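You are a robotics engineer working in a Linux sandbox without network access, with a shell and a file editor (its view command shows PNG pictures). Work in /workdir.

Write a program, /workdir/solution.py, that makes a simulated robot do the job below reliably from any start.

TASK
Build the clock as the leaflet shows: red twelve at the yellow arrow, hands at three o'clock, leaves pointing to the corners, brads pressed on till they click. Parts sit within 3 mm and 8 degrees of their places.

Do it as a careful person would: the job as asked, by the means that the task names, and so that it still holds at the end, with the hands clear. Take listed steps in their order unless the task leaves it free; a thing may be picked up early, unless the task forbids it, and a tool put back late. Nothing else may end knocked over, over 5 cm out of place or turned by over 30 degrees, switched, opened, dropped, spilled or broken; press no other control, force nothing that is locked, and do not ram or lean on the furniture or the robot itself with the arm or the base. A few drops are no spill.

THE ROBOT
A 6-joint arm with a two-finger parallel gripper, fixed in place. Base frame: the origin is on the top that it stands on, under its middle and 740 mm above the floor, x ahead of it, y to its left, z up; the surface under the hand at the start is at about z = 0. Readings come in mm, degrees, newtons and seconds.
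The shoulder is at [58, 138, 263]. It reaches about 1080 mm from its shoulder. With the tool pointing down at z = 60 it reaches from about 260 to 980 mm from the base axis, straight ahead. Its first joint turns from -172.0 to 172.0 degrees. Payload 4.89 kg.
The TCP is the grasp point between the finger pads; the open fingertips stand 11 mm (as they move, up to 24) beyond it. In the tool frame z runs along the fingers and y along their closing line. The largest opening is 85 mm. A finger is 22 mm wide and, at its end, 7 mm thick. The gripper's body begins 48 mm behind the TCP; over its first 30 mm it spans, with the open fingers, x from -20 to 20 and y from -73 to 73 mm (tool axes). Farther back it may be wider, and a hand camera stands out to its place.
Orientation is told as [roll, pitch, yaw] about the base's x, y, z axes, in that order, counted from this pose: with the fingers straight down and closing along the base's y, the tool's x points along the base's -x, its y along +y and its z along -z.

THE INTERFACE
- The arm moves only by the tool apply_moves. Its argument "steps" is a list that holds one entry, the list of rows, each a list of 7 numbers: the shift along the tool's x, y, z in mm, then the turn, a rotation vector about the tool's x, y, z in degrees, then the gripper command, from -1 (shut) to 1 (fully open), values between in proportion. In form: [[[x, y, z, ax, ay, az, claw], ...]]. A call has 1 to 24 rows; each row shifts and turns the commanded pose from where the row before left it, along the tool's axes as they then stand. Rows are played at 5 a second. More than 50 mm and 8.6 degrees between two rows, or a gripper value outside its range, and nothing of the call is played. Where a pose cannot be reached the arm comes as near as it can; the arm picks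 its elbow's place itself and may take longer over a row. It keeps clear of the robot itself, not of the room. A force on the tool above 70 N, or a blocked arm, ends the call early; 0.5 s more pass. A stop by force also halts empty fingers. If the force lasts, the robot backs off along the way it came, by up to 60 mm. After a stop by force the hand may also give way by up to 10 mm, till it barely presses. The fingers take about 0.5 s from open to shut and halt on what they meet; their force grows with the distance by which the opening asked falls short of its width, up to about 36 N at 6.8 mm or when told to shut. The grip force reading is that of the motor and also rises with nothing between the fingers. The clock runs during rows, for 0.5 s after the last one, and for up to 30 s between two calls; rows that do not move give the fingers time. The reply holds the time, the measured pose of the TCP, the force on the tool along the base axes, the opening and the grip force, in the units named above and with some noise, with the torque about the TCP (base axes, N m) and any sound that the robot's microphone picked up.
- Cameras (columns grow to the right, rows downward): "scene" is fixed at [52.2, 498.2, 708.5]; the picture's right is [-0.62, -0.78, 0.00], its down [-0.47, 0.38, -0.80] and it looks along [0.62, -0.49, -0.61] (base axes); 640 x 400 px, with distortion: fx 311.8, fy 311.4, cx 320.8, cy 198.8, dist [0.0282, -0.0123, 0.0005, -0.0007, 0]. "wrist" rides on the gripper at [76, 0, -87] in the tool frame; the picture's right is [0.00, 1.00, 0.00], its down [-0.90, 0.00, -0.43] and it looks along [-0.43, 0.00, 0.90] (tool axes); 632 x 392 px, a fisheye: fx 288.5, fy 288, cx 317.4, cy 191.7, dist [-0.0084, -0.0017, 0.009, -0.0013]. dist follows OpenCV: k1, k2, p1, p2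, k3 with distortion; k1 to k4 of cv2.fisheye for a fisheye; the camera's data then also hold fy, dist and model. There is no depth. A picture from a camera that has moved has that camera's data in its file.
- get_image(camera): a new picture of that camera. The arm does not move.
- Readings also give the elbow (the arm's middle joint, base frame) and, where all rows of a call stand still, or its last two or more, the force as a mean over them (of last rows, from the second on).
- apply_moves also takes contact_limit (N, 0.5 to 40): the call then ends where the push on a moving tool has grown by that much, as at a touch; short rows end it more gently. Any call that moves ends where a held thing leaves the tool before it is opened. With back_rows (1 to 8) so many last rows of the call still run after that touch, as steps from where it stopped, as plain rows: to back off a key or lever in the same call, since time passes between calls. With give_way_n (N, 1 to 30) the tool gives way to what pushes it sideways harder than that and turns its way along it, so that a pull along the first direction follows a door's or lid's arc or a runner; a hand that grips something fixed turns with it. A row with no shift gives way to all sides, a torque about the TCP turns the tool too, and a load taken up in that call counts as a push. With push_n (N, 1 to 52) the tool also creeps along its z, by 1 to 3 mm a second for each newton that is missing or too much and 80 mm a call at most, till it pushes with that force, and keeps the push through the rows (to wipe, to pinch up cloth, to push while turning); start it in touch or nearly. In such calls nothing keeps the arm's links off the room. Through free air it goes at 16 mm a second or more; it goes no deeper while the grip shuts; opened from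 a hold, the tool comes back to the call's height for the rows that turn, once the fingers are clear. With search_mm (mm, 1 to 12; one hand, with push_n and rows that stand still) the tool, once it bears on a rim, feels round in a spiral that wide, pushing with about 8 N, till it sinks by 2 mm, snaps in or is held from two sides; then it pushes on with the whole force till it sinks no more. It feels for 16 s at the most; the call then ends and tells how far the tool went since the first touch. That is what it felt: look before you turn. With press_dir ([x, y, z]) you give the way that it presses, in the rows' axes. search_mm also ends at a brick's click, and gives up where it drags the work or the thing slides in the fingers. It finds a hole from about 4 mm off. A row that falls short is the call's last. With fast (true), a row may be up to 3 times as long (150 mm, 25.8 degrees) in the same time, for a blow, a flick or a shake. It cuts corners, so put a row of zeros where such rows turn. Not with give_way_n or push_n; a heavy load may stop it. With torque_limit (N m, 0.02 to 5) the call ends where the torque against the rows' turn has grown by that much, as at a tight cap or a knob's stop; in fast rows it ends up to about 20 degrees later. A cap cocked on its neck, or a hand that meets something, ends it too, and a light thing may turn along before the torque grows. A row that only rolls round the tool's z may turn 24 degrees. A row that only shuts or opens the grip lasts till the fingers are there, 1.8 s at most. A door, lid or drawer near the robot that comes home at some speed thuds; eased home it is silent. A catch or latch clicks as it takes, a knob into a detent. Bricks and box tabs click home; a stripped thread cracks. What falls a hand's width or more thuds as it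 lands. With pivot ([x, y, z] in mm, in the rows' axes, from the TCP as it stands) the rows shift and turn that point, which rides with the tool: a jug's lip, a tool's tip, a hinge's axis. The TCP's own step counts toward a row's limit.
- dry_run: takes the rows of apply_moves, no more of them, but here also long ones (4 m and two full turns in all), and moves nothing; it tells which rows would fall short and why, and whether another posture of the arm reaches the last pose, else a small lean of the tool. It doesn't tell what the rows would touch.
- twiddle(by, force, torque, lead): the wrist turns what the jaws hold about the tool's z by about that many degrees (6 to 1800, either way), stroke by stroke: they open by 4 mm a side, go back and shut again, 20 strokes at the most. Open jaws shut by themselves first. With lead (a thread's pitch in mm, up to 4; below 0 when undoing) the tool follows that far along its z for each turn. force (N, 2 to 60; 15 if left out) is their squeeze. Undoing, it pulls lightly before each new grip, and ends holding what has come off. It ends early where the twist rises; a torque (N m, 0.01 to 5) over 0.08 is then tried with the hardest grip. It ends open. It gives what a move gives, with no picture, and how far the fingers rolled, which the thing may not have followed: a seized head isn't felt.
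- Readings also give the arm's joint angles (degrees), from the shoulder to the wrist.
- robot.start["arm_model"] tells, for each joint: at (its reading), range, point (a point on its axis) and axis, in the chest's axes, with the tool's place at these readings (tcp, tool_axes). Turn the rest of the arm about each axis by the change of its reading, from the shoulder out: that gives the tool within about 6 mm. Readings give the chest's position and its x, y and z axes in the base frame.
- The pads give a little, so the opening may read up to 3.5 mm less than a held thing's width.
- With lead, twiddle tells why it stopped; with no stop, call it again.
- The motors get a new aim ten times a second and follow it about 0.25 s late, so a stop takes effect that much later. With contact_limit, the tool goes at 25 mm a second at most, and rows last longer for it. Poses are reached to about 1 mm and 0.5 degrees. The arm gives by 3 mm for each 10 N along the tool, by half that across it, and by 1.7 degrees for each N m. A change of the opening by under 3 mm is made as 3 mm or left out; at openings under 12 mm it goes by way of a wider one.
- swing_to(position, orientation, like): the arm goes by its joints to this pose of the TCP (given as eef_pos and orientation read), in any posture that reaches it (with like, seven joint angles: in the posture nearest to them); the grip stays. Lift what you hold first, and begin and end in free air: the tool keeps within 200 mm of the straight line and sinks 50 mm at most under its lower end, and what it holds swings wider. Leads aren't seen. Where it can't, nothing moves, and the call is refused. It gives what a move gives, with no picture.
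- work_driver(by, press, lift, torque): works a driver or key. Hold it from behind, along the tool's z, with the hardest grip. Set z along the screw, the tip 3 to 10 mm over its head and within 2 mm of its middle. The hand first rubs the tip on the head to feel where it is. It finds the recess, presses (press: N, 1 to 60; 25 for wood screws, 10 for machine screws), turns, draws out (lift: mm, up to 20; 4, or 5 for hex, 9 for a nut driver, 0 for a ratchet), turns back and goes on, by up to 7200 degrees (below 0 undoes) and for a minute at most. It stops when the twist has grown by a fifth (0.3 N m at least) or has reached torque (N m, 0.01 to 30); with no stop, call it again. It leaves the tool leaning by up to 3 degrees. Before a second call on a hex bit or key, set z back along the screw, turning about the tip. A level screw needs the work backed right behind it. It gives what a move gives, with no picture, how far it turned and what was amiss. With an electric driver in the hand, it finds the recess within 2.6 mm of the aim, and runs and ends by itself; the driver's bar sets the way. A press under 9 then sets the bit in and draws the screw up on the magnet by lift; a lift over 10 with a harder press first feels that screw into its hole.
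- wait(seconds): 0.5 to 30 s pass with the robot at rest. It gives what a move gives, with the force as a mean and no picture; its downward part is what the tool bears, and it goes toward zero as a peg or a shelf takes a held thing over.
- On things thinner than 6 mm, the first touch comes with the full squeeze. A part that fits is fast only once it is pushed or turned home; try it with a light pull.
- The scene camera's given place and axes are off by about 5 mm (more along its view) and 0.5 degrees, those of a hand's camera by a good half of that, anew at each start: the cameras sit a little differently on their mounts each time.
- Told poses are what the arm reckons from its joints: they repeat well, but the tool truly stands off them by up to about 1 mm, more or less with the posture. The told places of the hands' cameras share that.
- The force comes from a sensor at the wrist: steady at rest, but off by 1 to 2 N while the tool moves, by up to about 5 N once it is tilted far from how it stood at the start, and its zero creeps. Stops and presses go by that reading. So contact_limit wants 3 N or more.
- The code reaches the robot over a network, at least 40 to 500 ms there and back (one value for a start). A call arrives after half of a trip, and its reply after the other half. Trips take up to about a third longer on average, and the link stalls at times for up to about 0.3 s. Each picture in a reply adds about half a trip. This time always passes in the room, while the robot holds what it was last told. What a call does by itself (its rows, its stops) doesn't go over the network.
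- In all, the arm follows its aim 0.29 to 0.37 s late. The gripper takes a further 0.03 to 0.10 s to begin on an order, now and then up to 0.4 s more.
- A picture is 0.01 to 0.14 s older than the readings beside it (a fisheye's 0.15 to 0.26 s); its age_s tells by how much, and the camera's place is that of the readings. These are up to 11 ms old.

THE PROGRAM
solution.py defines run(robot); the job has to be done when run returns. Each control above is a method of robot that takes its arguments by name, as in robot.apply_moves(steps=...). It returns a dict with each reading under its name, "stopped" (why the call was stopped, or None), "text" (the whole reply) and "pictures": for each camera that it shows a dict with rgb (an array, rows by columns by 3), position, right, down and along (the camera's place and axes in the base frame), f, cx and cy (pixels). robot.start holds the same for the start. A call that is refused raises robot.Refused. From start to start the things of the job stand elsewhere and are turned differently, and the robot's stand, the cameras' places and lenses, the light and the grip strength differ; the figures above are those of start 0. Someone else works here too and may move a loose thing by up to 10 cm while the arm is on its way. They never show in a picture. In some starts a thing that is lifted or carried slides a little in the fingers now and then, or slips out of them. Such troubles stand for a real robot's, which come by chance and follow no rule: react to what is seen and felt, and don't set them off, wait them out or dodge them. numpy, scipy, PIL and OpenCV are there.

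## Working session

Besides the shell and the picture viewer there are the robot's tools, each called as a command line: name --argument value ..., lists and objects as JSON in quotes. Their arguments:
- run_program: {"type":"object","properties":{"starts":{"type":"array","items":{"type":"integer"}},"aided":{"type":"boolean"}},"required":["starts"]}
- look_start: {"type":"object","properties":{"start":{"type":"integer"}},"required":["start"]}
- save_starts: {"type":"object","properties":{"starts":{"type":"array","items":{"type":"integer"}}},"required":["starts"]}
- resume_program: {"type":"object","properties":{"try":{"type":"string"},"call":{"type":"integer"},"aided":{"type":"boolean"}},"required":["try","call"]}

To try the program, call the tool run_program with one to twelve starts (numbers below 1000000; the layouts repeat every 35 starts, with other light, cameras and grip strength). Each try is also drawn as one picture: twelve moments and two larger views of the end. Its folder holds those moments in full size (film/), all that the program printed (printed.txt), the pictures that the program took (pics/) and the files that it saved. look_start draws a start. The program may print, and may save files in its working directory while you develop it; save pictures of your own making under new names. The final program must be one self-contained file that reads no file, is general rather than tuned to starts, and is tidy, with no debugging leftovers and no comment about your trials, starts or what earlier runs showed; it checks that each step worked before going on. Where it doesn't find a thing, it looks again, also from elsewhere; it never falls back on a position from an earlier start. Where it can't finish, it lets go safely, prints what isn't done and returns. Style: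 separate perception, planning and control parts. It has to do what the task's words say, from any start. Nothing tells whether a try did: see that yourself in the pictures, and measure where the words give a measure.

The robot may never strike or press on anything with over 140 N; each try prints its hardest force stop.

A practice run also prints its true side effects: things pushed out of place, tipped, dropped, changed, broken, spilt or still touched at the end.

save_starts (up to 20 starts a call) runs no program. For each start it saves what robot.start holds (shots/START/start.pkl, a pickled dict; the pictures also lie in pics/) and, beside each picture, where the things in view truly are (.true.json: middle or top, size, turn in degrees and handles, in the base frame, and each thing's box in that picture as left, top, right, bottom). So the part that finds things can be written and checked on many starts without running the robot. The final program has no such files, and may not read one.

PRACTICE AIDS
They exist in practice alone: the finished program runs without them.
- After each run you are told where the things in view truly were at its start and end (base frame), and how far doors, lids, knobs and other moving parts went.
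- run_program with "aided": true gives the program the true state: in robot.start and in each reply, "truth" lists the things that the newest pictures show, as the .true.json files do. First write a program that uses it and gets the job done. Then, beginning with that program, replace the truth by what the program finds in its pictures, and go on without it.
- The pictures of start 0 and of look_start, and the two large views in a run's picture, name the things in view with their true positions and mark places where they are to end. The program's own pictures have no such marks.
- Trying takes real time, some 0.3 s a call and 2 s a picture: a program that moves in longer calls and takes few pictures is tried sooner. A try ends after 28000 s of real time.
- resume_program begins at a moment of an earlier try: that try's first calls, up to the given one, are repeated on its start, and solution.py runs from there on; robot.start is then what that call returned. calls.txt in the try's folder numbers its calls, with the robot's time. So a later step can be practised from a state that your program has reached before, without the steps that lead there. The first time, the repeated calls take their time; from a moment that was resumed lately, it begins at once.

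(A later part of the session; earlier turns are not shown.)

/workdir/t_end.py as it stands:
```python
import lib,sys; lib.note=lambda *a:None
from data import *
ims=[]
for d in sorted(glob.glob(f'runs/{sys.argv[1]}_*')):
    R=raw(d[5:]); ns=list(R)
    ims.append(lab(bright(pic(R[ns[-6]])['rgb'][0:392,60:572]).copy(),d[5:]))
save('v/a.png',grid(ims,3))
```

View /workdir/v/a.png

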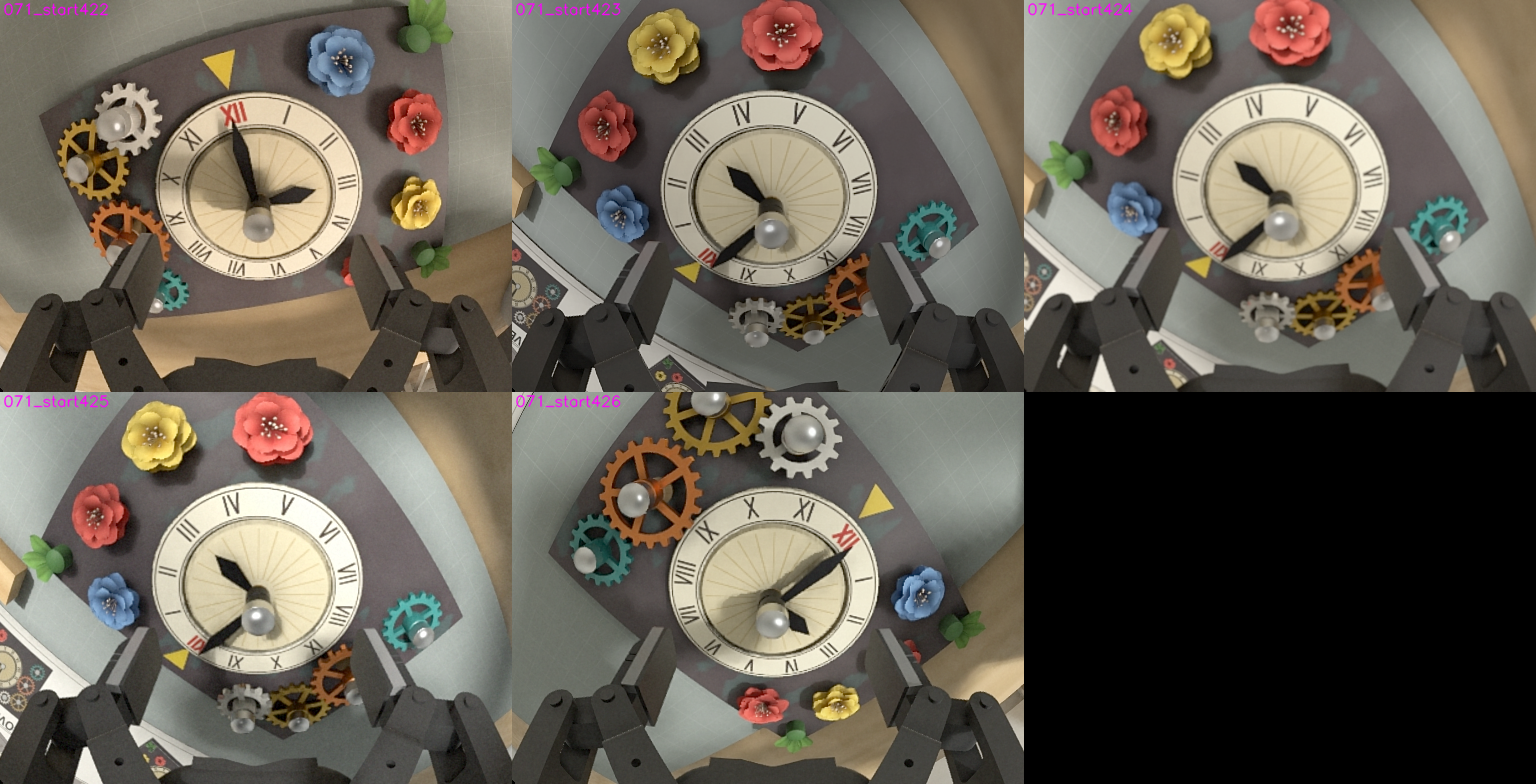

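run_program --starts '[427,428,429,430,431]'

```text
start 427: the program ran to its end; ended at 1184 s after 736 calls; force stops 0; side effects: none; picture: runs/072_start427/film.png
truly, at the start (base frame, mm): clock plaque middle [442.0, 53.0, 35.0], turned -135.0 degrees; cream dial ring middle [283.0, -120.0, 12.0], turned -95.0 degrees; short hour hand middle [565.0, 218.0, 13.0], turned -45.0 degrees; long minute hand middle [631.0, 285.0, 12.0], turned -45.0 degrees; gold gear middle [652.0, 91.0, 14.0], turned 28.0 degrees; teal gear middle [601.0, 157.0, 14.0], turned 80.0 degrees; orange gear middle [735.0, 262.0, 14.0], turned -34.0 degrees; wooden bobbin middle [866.0, 156.0, 7.0], turned -46.0 degrees; white gear middle [762.0, 106.0, 14.0], turned 142.0 degrees; wooden bobbin middle [623.0, 227.0, 15.0], turned 153.0 degrees; red cast flower middle [315.0, -364.0, 16.0], turned 97.0 degrees; yellow cast flower middle [265.0, -296.0, 24.0], turned -132.0 degrees; red cast flower middle [336.0, -265.0, 28.0], turned -69.0 degrees; blue cast flower middle [435.0, -166.0, 28.0], turned -135.0 degrees; green leaf sprig middle [173.0, -193.0, 26.0], turned 135.0 degrees; green leaf sprig middle [374.0, -332.0, 14.0], turned -95.0 degrees
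truly, at the end (base frame, mm): clock plaque middle [442.0, 53.0, 35.0], turned -135.0 degrees; cream dial ring middle [443.0, 52.0, 32.0], turned -136.0 degrees; short hour hand middle [432.0, 44.0, 43.0], turned 131.0 degrees; long minute hand middle [459.0, 37.0, 51.0], turned -134.0 degrees; gold gear middle [547.0, 85.0, 34.0], turned 27.0 degrees; teal gear middle [468.0, 161.0, 34.0], turned 80.0 degrees; orange gear middle [502.0, 117.0, 47.0], turned -50.0 degrees; wooden bobbin middle [503.0, 117.0, 35.0], turned -47.0 degrees; white gear middle [531.0, 43.0, 47.0], turned 157.0 degrees; wooden bobbin middle [529.0, 43.0, 35.0], turned 141.0 degrees; red cast flower middle [353.0, 58.0, 30.0], turned 30.0 degrees; yellow cast flower middle [356.0, 2.0, 30.0], turned 167.0 degrees; red cast flower middle [393.0, -36.0, 30.0], turned -71.0 degrees; blue cast flower middle [448.0, -37.0, 30.0], turned -135.0 degrees; green leaf sprig middle [417.0, -91.0, 28.0], turned 178.0 degrees; green leaf sprig middle [300.0, 29.0, 28.0], turned 91.0 degrees
The clock is built.

start 428: the program ran to its end; ended at 1111 s after 747 calls; force stops 0; side effects: none; picture: runs/072_start428/film.png
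truly, at the start (base frame, mm): clock plaque middle [477.0, 88.0, 35.0], turned -135.0 degrees; cream dial ring middle [318.0, -85.0, 12.0], turned -95.0 degrees; short hour hand middle [600.0, 253.0, 13.0], turned -45.0 degrees; long minute hand middle [667.0, 320.0, 12.0], turned -45.0 degrees; gold gear middle [718.0, 131.0, 14.0], turned -135.0 degrees; teal gear middle [619.0, 228.0, 14.0], turned 54.0 degrees; orange gear middle [795.0, 195.0, 14.0], turned -23.0 degrees; wooden bobbin middle [815.0, 334.0, 15.0], turned -30.0 degrees; white gear middle [905.0, 244.0, 14.0], turned -4.0 degrees; wooden bobbin middle [745.0, 243.0, 15.0], turned 0.0 degrees; red cast flower middle [443.0, -272.0, 16.0], turned 168.0 degrees; yellow cast flower middle [306.0, -313.0, 24.0], turned -165.0 degrees; red cast flower middle [378.0, -337.0, 16.0], turned 15.0 degrees; blue cast flower middle [470.0, -131.0, 28.0], turned -135.0 degrees; green leaf sprig middle [209.0, -158.0, 26.0], turned 135.0 degrees; green leaf sprig middle [274.0, -259.0, 22.0], turned 58.0 degrees
truly, at the end (base frame, mm): clock plaque middle [477.0, 88.0, 35.0], turned -135.0 degrees; cream dial ring middle [477.0, 88.0, 32.0], turned -136.0 degrees; short hour hand middle [468.0, 79.0, 43.0], turned 136.0 degrees; long minute hand middle [494.0, 72.0, 51.0], turned -135.0 degrees; gold gear middle [582.0, 121.0, 34.0], turned -135.0 degrees; teal gear middle [503.0, 197.0, 34.0], turned 54.0 degrees; orange gear middle [537.0, 153.0, 47.0], turned -22.0 degrees; white gear middle [565.0, 79.0, 47.0], turned -5.0 degrees; wooden bobbin middle [537.0, 153.0, 35.0], turned -21.0 degrees; red cast flower middle [387.0, 94.0, 30.0], turned -164.0 degrees; yellow cast flower middle [390.0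, 37.0, 30.0], turned -106.0 degrees; red cast flower middle [427.0, -1.0, 30.0], turned 61.0 degrees; blue cast flower middle [483.0, -2.0, 30.0], turned -150.0 degrees; green leaf sprig middle [453.0, -54.0, 28.0], turned 178.0 degrees; green leaf sprig middle [335.0, 65.0, 28.0], turned 94.0 degrees; silver brad middle [504.0, 197.0, 47.0], turned -121.0 degrees
brad of the hands: the part does not seem to lie as it did
The clock is built.

start 429: the program ran to its end; ended at 1524 s after 864 calls; force stops 0; side effects: none; picture: runs/072_start429/film.png
truly, at the start (base frame, mm): clock plaque middle [513.0, 124.0, 35.0], turned -135.0 degrees; cream dial ring middle [354.0, -50.0, 12.0], turned -95.0 degrees; short hour hand middle [635.0, 289.0, 12.0], turned -45.0 degrees; long minute hand middle [702.0, 356.0, 12.0], turned -45.0 degrees; gold gear middle [753.0, 166.0, 14.0], turned -135.0 degrees; teal gear middle [657.0, 275.0, 15.0], turned 41.0 degrees; orange gear middle [856.0, 394.0, 11.0], turned 17.0 degrees; wooden bobbin middle [788.0, 253.0, 15.0], turned 176.0 degrees; white gear middle [916.0, 266.0, 14.0], turned 105.0 degrees; wooden bobbin middle [740.0, 343.0, 15.0], turned 150.0 degrees; red cast flower middle [425.0, -272.0, 16.0], turned -160.0 degrees; yellow cast flower middle [272.0, -227.0, 24.0], turned -51.0 degrees; red cast flower middle [302.0, -307.0, 16.0], turned -149.0 degrees; blue cast flower middle [506.0, -96.0, 28.0], turned -135.0 degrees; green leaf sprig middle [244.0, -122.0, 26.0], turned 135.0 degrees; green leaf sprig middle [494.0, -213.0, 14.0], turned 117.0 degrees
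truly, at the end (base frame, mm): clock plaque middle [513.0, 124.0, 35.0], turned -135.0 degrees; cream dial ring middle [514.0, 124.0, 32.0], turned -137.0 degrees; short hour hand middle [504.0, 115.0, 43.0], turned 135.0 degrees; long minute hand middle [528.0, 107.0, 51.0], turned -137.0 degrees; gold gear middle [618.0, 155.0, 34.0], turned -135.0 degrees; teal gear middle [539.0, 232.0, 34.0], turned 39.0 degrees; orange gear middle [573.0, 188.0, 47.0], turned -27.0 degrees; wooden bobbin middle [600.0, 114.0, 35.0], turned 158.0 degrees; white gear middle [600.0, 114.0, 47.0], turned 90.0 degrees; wooden bobbin middle [573.0, 188.0, 35.0], turned 136.0 degrees; red cast flower middle [464.0, 35.0, 30.0], turned -117.0 degrees; yellow cast flower middle [425.0, 73.0, 30.0], turned 51.0 degrees; red cast flower middle [424.0, 129.0, 30.0], turned 139.0 degrees; blue cast flower middle [518.0, 33.0, 30.0], turned -105.0 degrees; green leaf sprig middle [489.0, -19.0, 28.0], turned 180.0 degrees; green leaf sprig middle [371.0, 100.0, 28.0], turned 92.0 degrees
brad of the orange gear: the part does not seem to lie as it did
lower leaves: the part did not go into its seat
The clock is built.

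start 430: the program ran to its end; ended at 1228 s after 830 calls; force stops 0; side effects: none; picture: runs/072_start430/film.png
truly, at the start (base frame, mm): clock plaque middle [450.0, -275.0, 35.0], turned -180.0 degrees; cream dial ring middle [215.0, -285.0, 12.0], turned -140.0 degrees; short hour hand middle [654.0, -245.0, 13.0], turned -90.0 degrees; long minute hand middle [748.0, -245.0, 12.0], turned -90.0 degrees; gold gear middle [650.0, -415.0, 14.0], turned -180.0 degrees; teal gear middle [673.0, -283.0, 14.0], turned -175.0 degrees; orange gear middle [879.0, -446.0, 12.0], turned 35.0 degrees; wooden bobbin middle [777.0, -343.0, 15.0], turned 58.0 degrees; white gear middle [798.0, -271.0, 14.0], turned 106.0 degrees; wooden bobbin middle [718.0, -507.0, 7.0], turned -41.0 degrees; red cast flower middle [203.0, -490.0, 13.0], turned 123.0 degrees; yellow cast flower middle [66.0, -527.0, 16.0], turned 153.0 degrees; red cast flower middle [32.0, -509.0, 16.0], turned -76.0 degrees; blue cast flower middle [339.0, -436.0, 24.0], turned -22.0 degrees; green leaf sprig middle [86.0, -259.0, 26.0], turned 90.0 degrees; green leaf sprig middle [105.0, -532.0, 14.0], turned -70.0 degrees
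truly, at the end (base frame, mm): clock plaque middle [451.0, -275.0, 35.0], turned 180.0 degrees; cream dial ring middle [451.0, -275.0, 32.0], turned 180.0 degrees; short hour hand middle [438.0, -275.0, 43.0], turned 88.0 degrees; long minute hand middle [449.0, -298.0, 51.0], turned 174.0 degrees; gold gear middle [548.0, -327.0, 34.0], turned 179.0 degrees; teal gear middle [546.0, -217.0, 34.0], turned 164.0 degrees; orange gear middle [538.0, -272.0, 47.0], turned -11.0 degrees; wooden bobbin middle [506.0, -344.0, 35.0], turned 42.0 degrees; white gear middle [505.0, -344.0, 47.0], turned 91.0 degrees; wooden bobbin middle [539.0, -272.0, 35.0], turned 50.0 degrees; red cast flower middle [391.0, -208.0, 30.0], turned 42.0 degrees; yellow cast flower middle [353.0, -249.0, 30.0], turned -50.0 degrees; red cast flower middle [352.0, -303.0, 30.0], turned 27.0 degrees; blue cast flower middle [391.0, -343.0, 30.0], turned -69.0 degrees; green leaf sprig middle [333.0, -191.0, 28.0], turned 48.0 degrees; silver brad middle [546.0, -217.0, 47.0], turned -140.0 degrees
lower leaves: the jaws did not close on the part as planned
lower leaves: the part did not go into its seat
The clock is built.

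start 431: the program ran to its end; ended at 1007 s after 724 calls; force stops 0; side effects: none; picture: runs/072_start431/film.png
truly, at the start (base frame, mm): clock plaque middle [477.0, 88.0, 35.0], turned -135.0 degrees; cream dial ring middle [318.0, -85.0, 12.0], turned -95.0 degrees; short hour hand middle [600.0, 253.0, 13.0], turned -45.0 degrees; long minute hand middle [667.0, 320.0, 12.0], turned -45.0 degrees; gold gear middle [719.0, 143.0, 14.0], turned 103.0 degrees; teal gear middle [654.0, 194.0, 14.0], turned -135.0 degrees; orange gear middle [760.0, 303.0, 14.0], turned 134.0 degrees; wooden bobbin middle [829.0, 216.0, 15.0], turned -49.0 degrees; white gear middle [843.0, 336.0, 11.0], turned -43.0 degrees; wooden bobbin middle [885.0, 234.0, 15.0], turned 19.0 degrees; red cast flower middle [327.0, -354.0, 10.0], turned 149.0 degrees; yellow cast flower middle [522.0, -262.0, 10.0], turned 56.0 degrees; red cast flower middle [387.0, -316.0, 16.0], turned -10.0 degrees; blue cast flower middle [470.0, -131.0, 28.0], turned -135.0 degrees; green leaf sprig middle [209.0, -158.0, 26.0], turned 135.0 degrees; green leaf sprig middle [258.0, -207.0, 26.0], turned 135.0 degrees
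truly, at the end (base frame, mm): clock plaque middle [478.0, 88.0, 35.0], turned -135.0 degrees; cream dial ring middle [477.0, 87.0, 32.0], turned -135.0 degrees; short hour hand middle [468.0, 78.0, 43.0], turned 134.0 degrees; long minute hand middle [494.0, 72.0, 51.0], turned -133.0 degrees; gold gear middle [583.0, 120.0, 34.0], turned 104.0 degrees; teal gear middle [504.0, 197.0, 34.0], turned -120.0 degrees; orange gear middle [538.0, 152.0, 47.0], turned 114.0 degrees; wooden bobbin middle [538.0, 152.0, 35.0], turned -50.0 degrees; white gear middle [565.0, 78.0, 47.0], turned -88.0 degrees; wooden bobbin middle [565.0, 78.0, 35.0], turned 21.0 degrees; red cast flower middle [387.0, 93.0, 30.0], turned 116.0 degrees; yellow cast flower middle [390.0, 38.0, 30.0], turned -15.0 degrees; red cast flower middle [428.0, -1.0, 30.0], turned 33.0 degrees; blue cast flower middle [484.0, -3.0, 30.0], turned -150.0 degrees; green leaf sprig middle [453.0, -54.0, 28.0], turned 179.0 degrees; green leaf sprig middle [334.0, 65.0, 28.0], turned 92.0 degrees
lower red flower: the part does not seem to lie as it did
The clock is built.
```

```bash
cd /workdir && python3 t_end.py 072 && for s in 427 428 429 430 431; do echo == $s; cat runs/072_start$s/printed.txt; done
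```

```text
== 427
The clock is built.
== 428
brad of the hands: the part does not seem to lie as it did
The clock is built.
== 429
brad of the orange gear: the part does not seem to lie as it did
lower leaves: the part did not go into its seat
The clock is built.
== 430
lower leaves: the jaws did not close on the part as planned
lower leaves: the part did not go into its seat
The clock is built.
== 431
lower red flower: the part does not seem to lie as it did
The clock is built.
```

View /workdir/runs/072_start430/film.png

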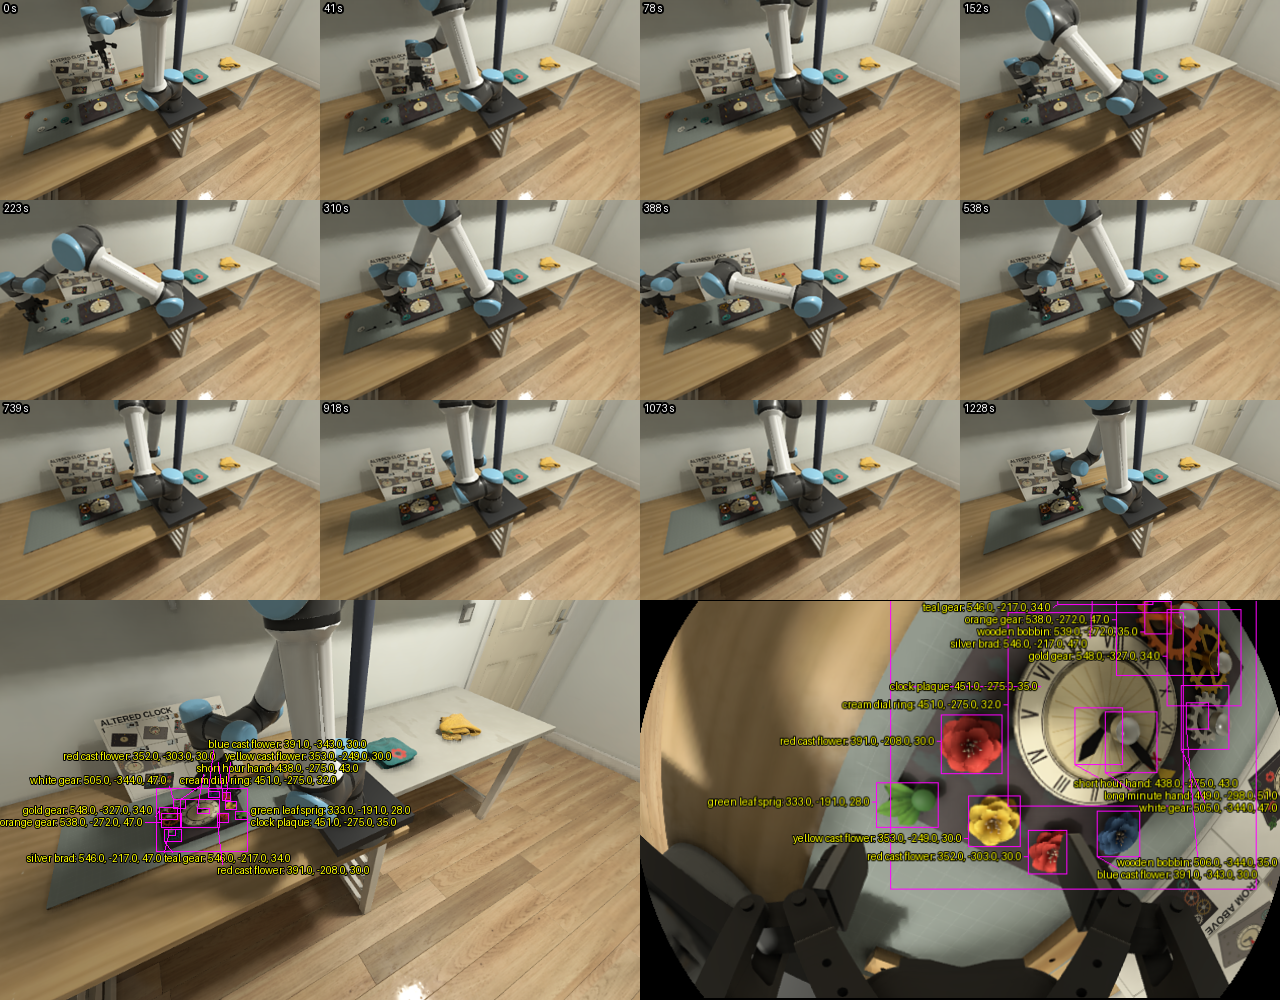

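View /workdir/v/a.png

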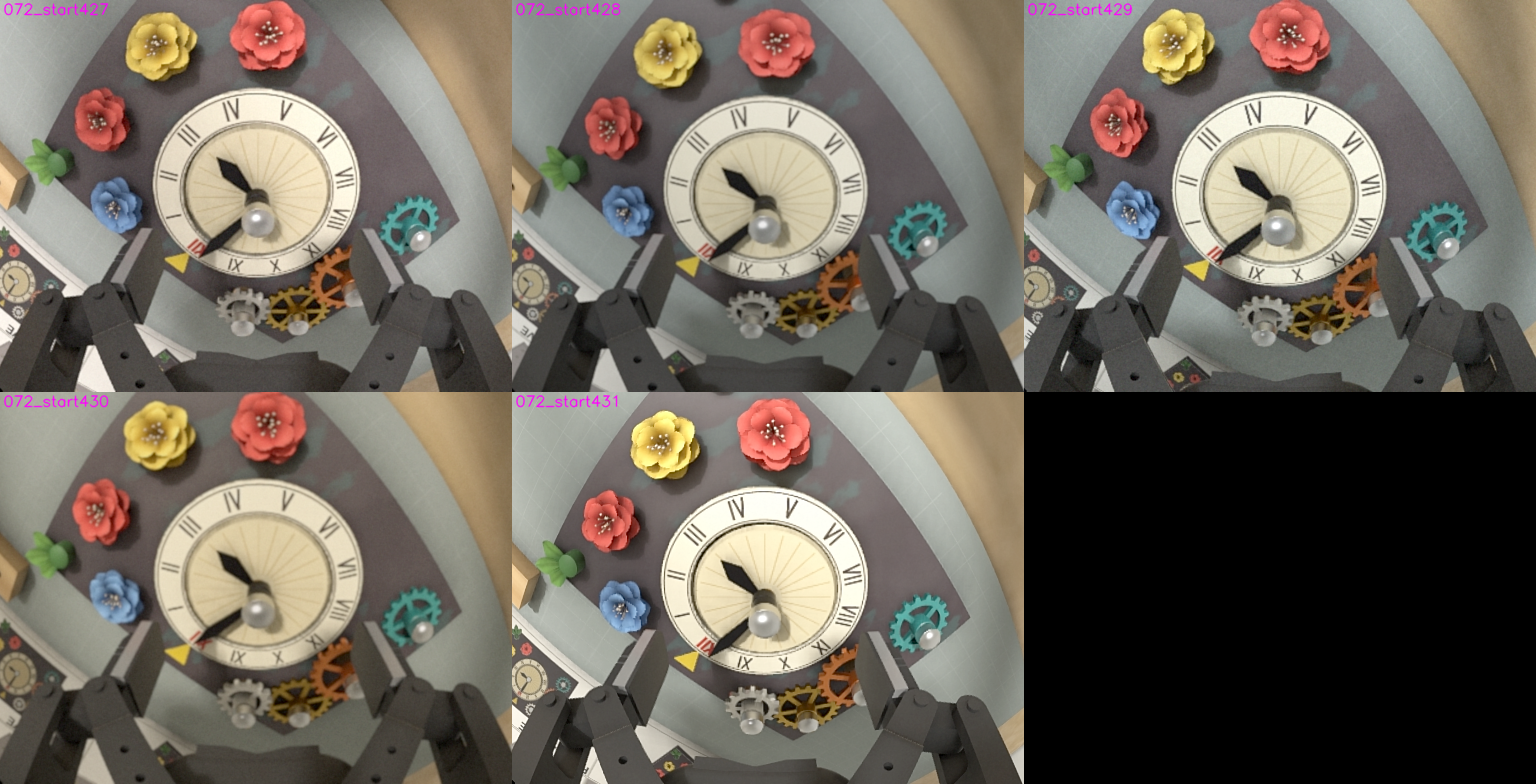

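```bash
cd /workdir && cat t_end.py; ls runs/072_start430/pics | tail -30; ls runs/072_start430; tail -30 runs/072_start430/calls.txt | cut -c1-160
```

```text
import lib,sys; lib.note=lambda *a:None
from data import *
ims=[]
for d in sorted(glob.glob(f'runs/{sys.argv[1]}_*')):
    R=raw(d[5:]); ns=list(R)
    ims.append(lab(bright(pic(R[ns[-6]])['rgb'][0:392,60:572]).copy(),d[5:]))
save('v/a.png',grid(ims,3))
812_wrist.json
812_wrist.png
820_wrist.json
820_wrist.png
831_wrist.json
831_wrist.png
834_wrist.json
834_wrist.png
840_wrist.json
840_wrist.png
844_wrist.json
844_wrist.png
848_wrist.json
848_wrist.png
857_wrist.json
857_wrist.png
864_wrist.json
864_wrist.png
868_wrist.json
868_wrist.png
871_wrist.json
871_wrist.png
874_wrist.json
874_wrist.png
877_wrist.json
877_wrist.png
880_wrist.json
880_wrist.png
883_wrist.json
883_wrist.png
calls.txt
film
film.png
pics
printed.txt
solution.py
801 1180.9 s apply_moves
802 1183.9 s apply_moves
803 1184.1 s get_image
804 1186.8 s apply_moves
805 1188.6 s apply_moves
806 1191.0 s apply_moves
807 1192.8 s apply_moves
808 1194.6 s apply_moves
809 1194.8 s get_image
810 1197.2 s apply_moves
811 1197.5 s dry_run
812 1199.6 s apply_moves
813 1199.8 s get_image
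814 1200.2 s dry_run
815 1204.8 s apply_moves
816 1205.0 s get_image
817 1208.2 s dry_run
818 1209.9 s apply_moves
819 1210.1 s get_image
820 1210.5 s dry_run
821 1215.1 s apply_moves
822 1215.3 s get_image
823 1216.6 s dry_run
824 1218.6 s apply_moves
825 1218.8 s get_image
826 1219.2 s dry_run
827 1223.8 s apply_moves
828 1224.0 s get_image
829 1226.3 s apply_moves
830 1227.8 s apply_moves
```

```bash
cd /workdir && for d in runs/*; do if [ -f $d/solution.py ] && cmp -s $d/solution.py solution.py; then echo "== $d: $(tr '\n' '|' < $d/printed.txt)"; fi; done; ls runs/071_start422/pics | head -40; ls runs/071_start422/film
```

```text
== runs/062_start401: minute hand: the part does not seem to lie as it did|lower leaves: the part did not go into its seat|The clock is built.|
== runs/062_start402: brad of the teal gear: the part does not seem to lie as it did|upper leaves: the part has slipped out of the fingers|lower leaves: the part has slipped out of the fingers|The clock is built.|
== runs/062_start403: minute hand: the part has slipped out of the fingers|minute hand: the part has slipped out of the fingers|lower leaves: the jaws did not close on the part as planned|lower leaves: the jaws did not close on the part as planned|lower leaves: the part did not go into its seat|The clock is built.|
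== runs/062_start404: hour hand: the part has slipped out of the fingers|brad of the gold gear: the part has slipped out of the fingers|The clock is built.|
== runs/062_start405: brad of the orange gear: the part does not seem to lie as it did|The clock is built.|
== runs/062_start406: brad of the hands: there is no way to grip the part|lower leaves: the part did not go into its seat|lower leaves: the part did not go into its seat|The clock is built.|
== runs/063_start407: The clock is built.|
== runs/063_start408: The clock is built.|
== runs/063_start409: brad of the hands: the part has slipped out of the fingers|upper leaves: the jaws did not close on the part as planned|lower leaves: the jaws did not close on the part as planned|The clock is built.|
== runs/063_start410: The clock is built.|
== runs/063_start411: brad of the orange gear: the part has slipped out of the fingers|lower leaves: the part does not seem to lie as it did|The clock is built.|
== runs/063_start412: brad of the teal gear: the part does not seem to lie as it did|The clock is built.|
== runs/064_start413: lower leaves: the part has slipped out of the fingers|The clock is built.|
== runs/064_start414: bobbin for the orange gear: the part does not seem to lie as it did|bobbin for the orange gear: the part does not seem to lie as it did|lower leaves: the jaws did not close on the part as planned|lower leaves: the jaws did not close on the part as planned|lower leaves: the jaws did not close on the part as planned|lower leaves: the jaws did not close on the part as planned|lower leaves: the jaws did not close on the part as planned|lower leaves: the part did not go into its seat|The clock is built.|
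== runs/064_start415: The clock is built.|
== runs/064_start416: dial ring: the part does not seem to lie as it did|The clock is built.|
== runs/064_start417: bobbin for the white gear: the part does not seem to lie as it did|The clock is built.|
== runs/064_start418: The clock is built.|
== runs/071_start422: The clock is built.|
== runs/071_start423: The clock is built.|
== runs/071_start424: The clock is built.|
== runs/071_start425: bobbin for the orange gear: the part does not seem to lie as it did|hour hand: the part has slipped out of the fingers|The clock is built.|
== runs/071_start426: brad of the gold gear: the part does not seem to lie as it did|upper leaves: the part has slipped out of the fingers|upper leaves: the part did not go into its seat|The clock is built.|
== runs/072_start427: The clock is built.|
== runs/072_start428: brad of the hands: the part does not seem to lie as it did|The clock is built.|
== runs/072_start429: brad of the orange gear: the part does not seem to lie as it did|lower leaves: the part did not go into its seat|The clock is built.|
== runs/072_start430: lower leaves: the jaws did not close on the part as planned|lower leaves: the part did not go into its seat|The clock is built.|
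== runs/072_start431: lower red flower: the part does not seem to lie as it did|The clock is built.|
000_scene.json
000_scene.png
000_wrist.json
000_wrist.png
004_wrist.json
004_wrist.png
008_wrist.json
008_wrist.png
011_wrist.json
011_wrist.png
015_wrist.json
015_wrist.png
019_wrist.json
019_wrist.png
022_wrist.json
022_wrist.png
026_wrist.json
026_wrist.png
030_wrist.json
030_wrist.png
033_wrist.json
033_wrist.png
038_wrist.json
038_wrist.png
042_wrist.json
042_wrist.png
045_wrist.json
045_wrist.png
049_wrist.json
049_wrist.png
053_wrist.json
053_wrist.png
056_wrist.json
056_wrist.png
060_wrist.json
060_wrist.png
064_wrist.json
064_wrist.png
067_wrist.json
067_wrist.png
00_0s.png
01_43s.png
02_69s.png
03_110s.png
04_187s.png
05_235s.png
06_326s.png
07_403s.png
08_556s.png
09_764s.png
10_850s.png
11_984s.png
```

View /workdir/runs/071_start422/film.png

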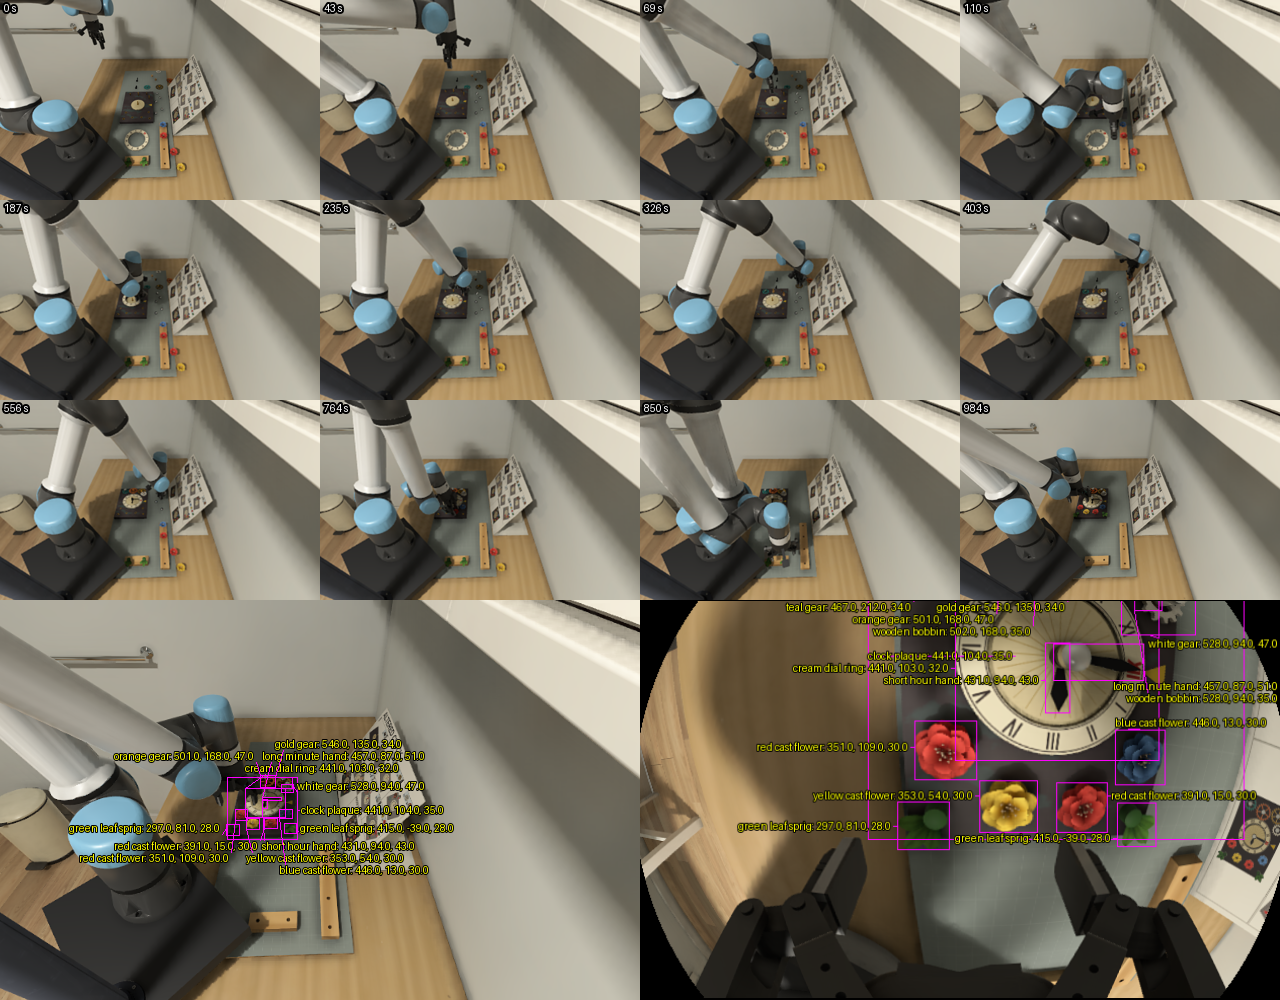

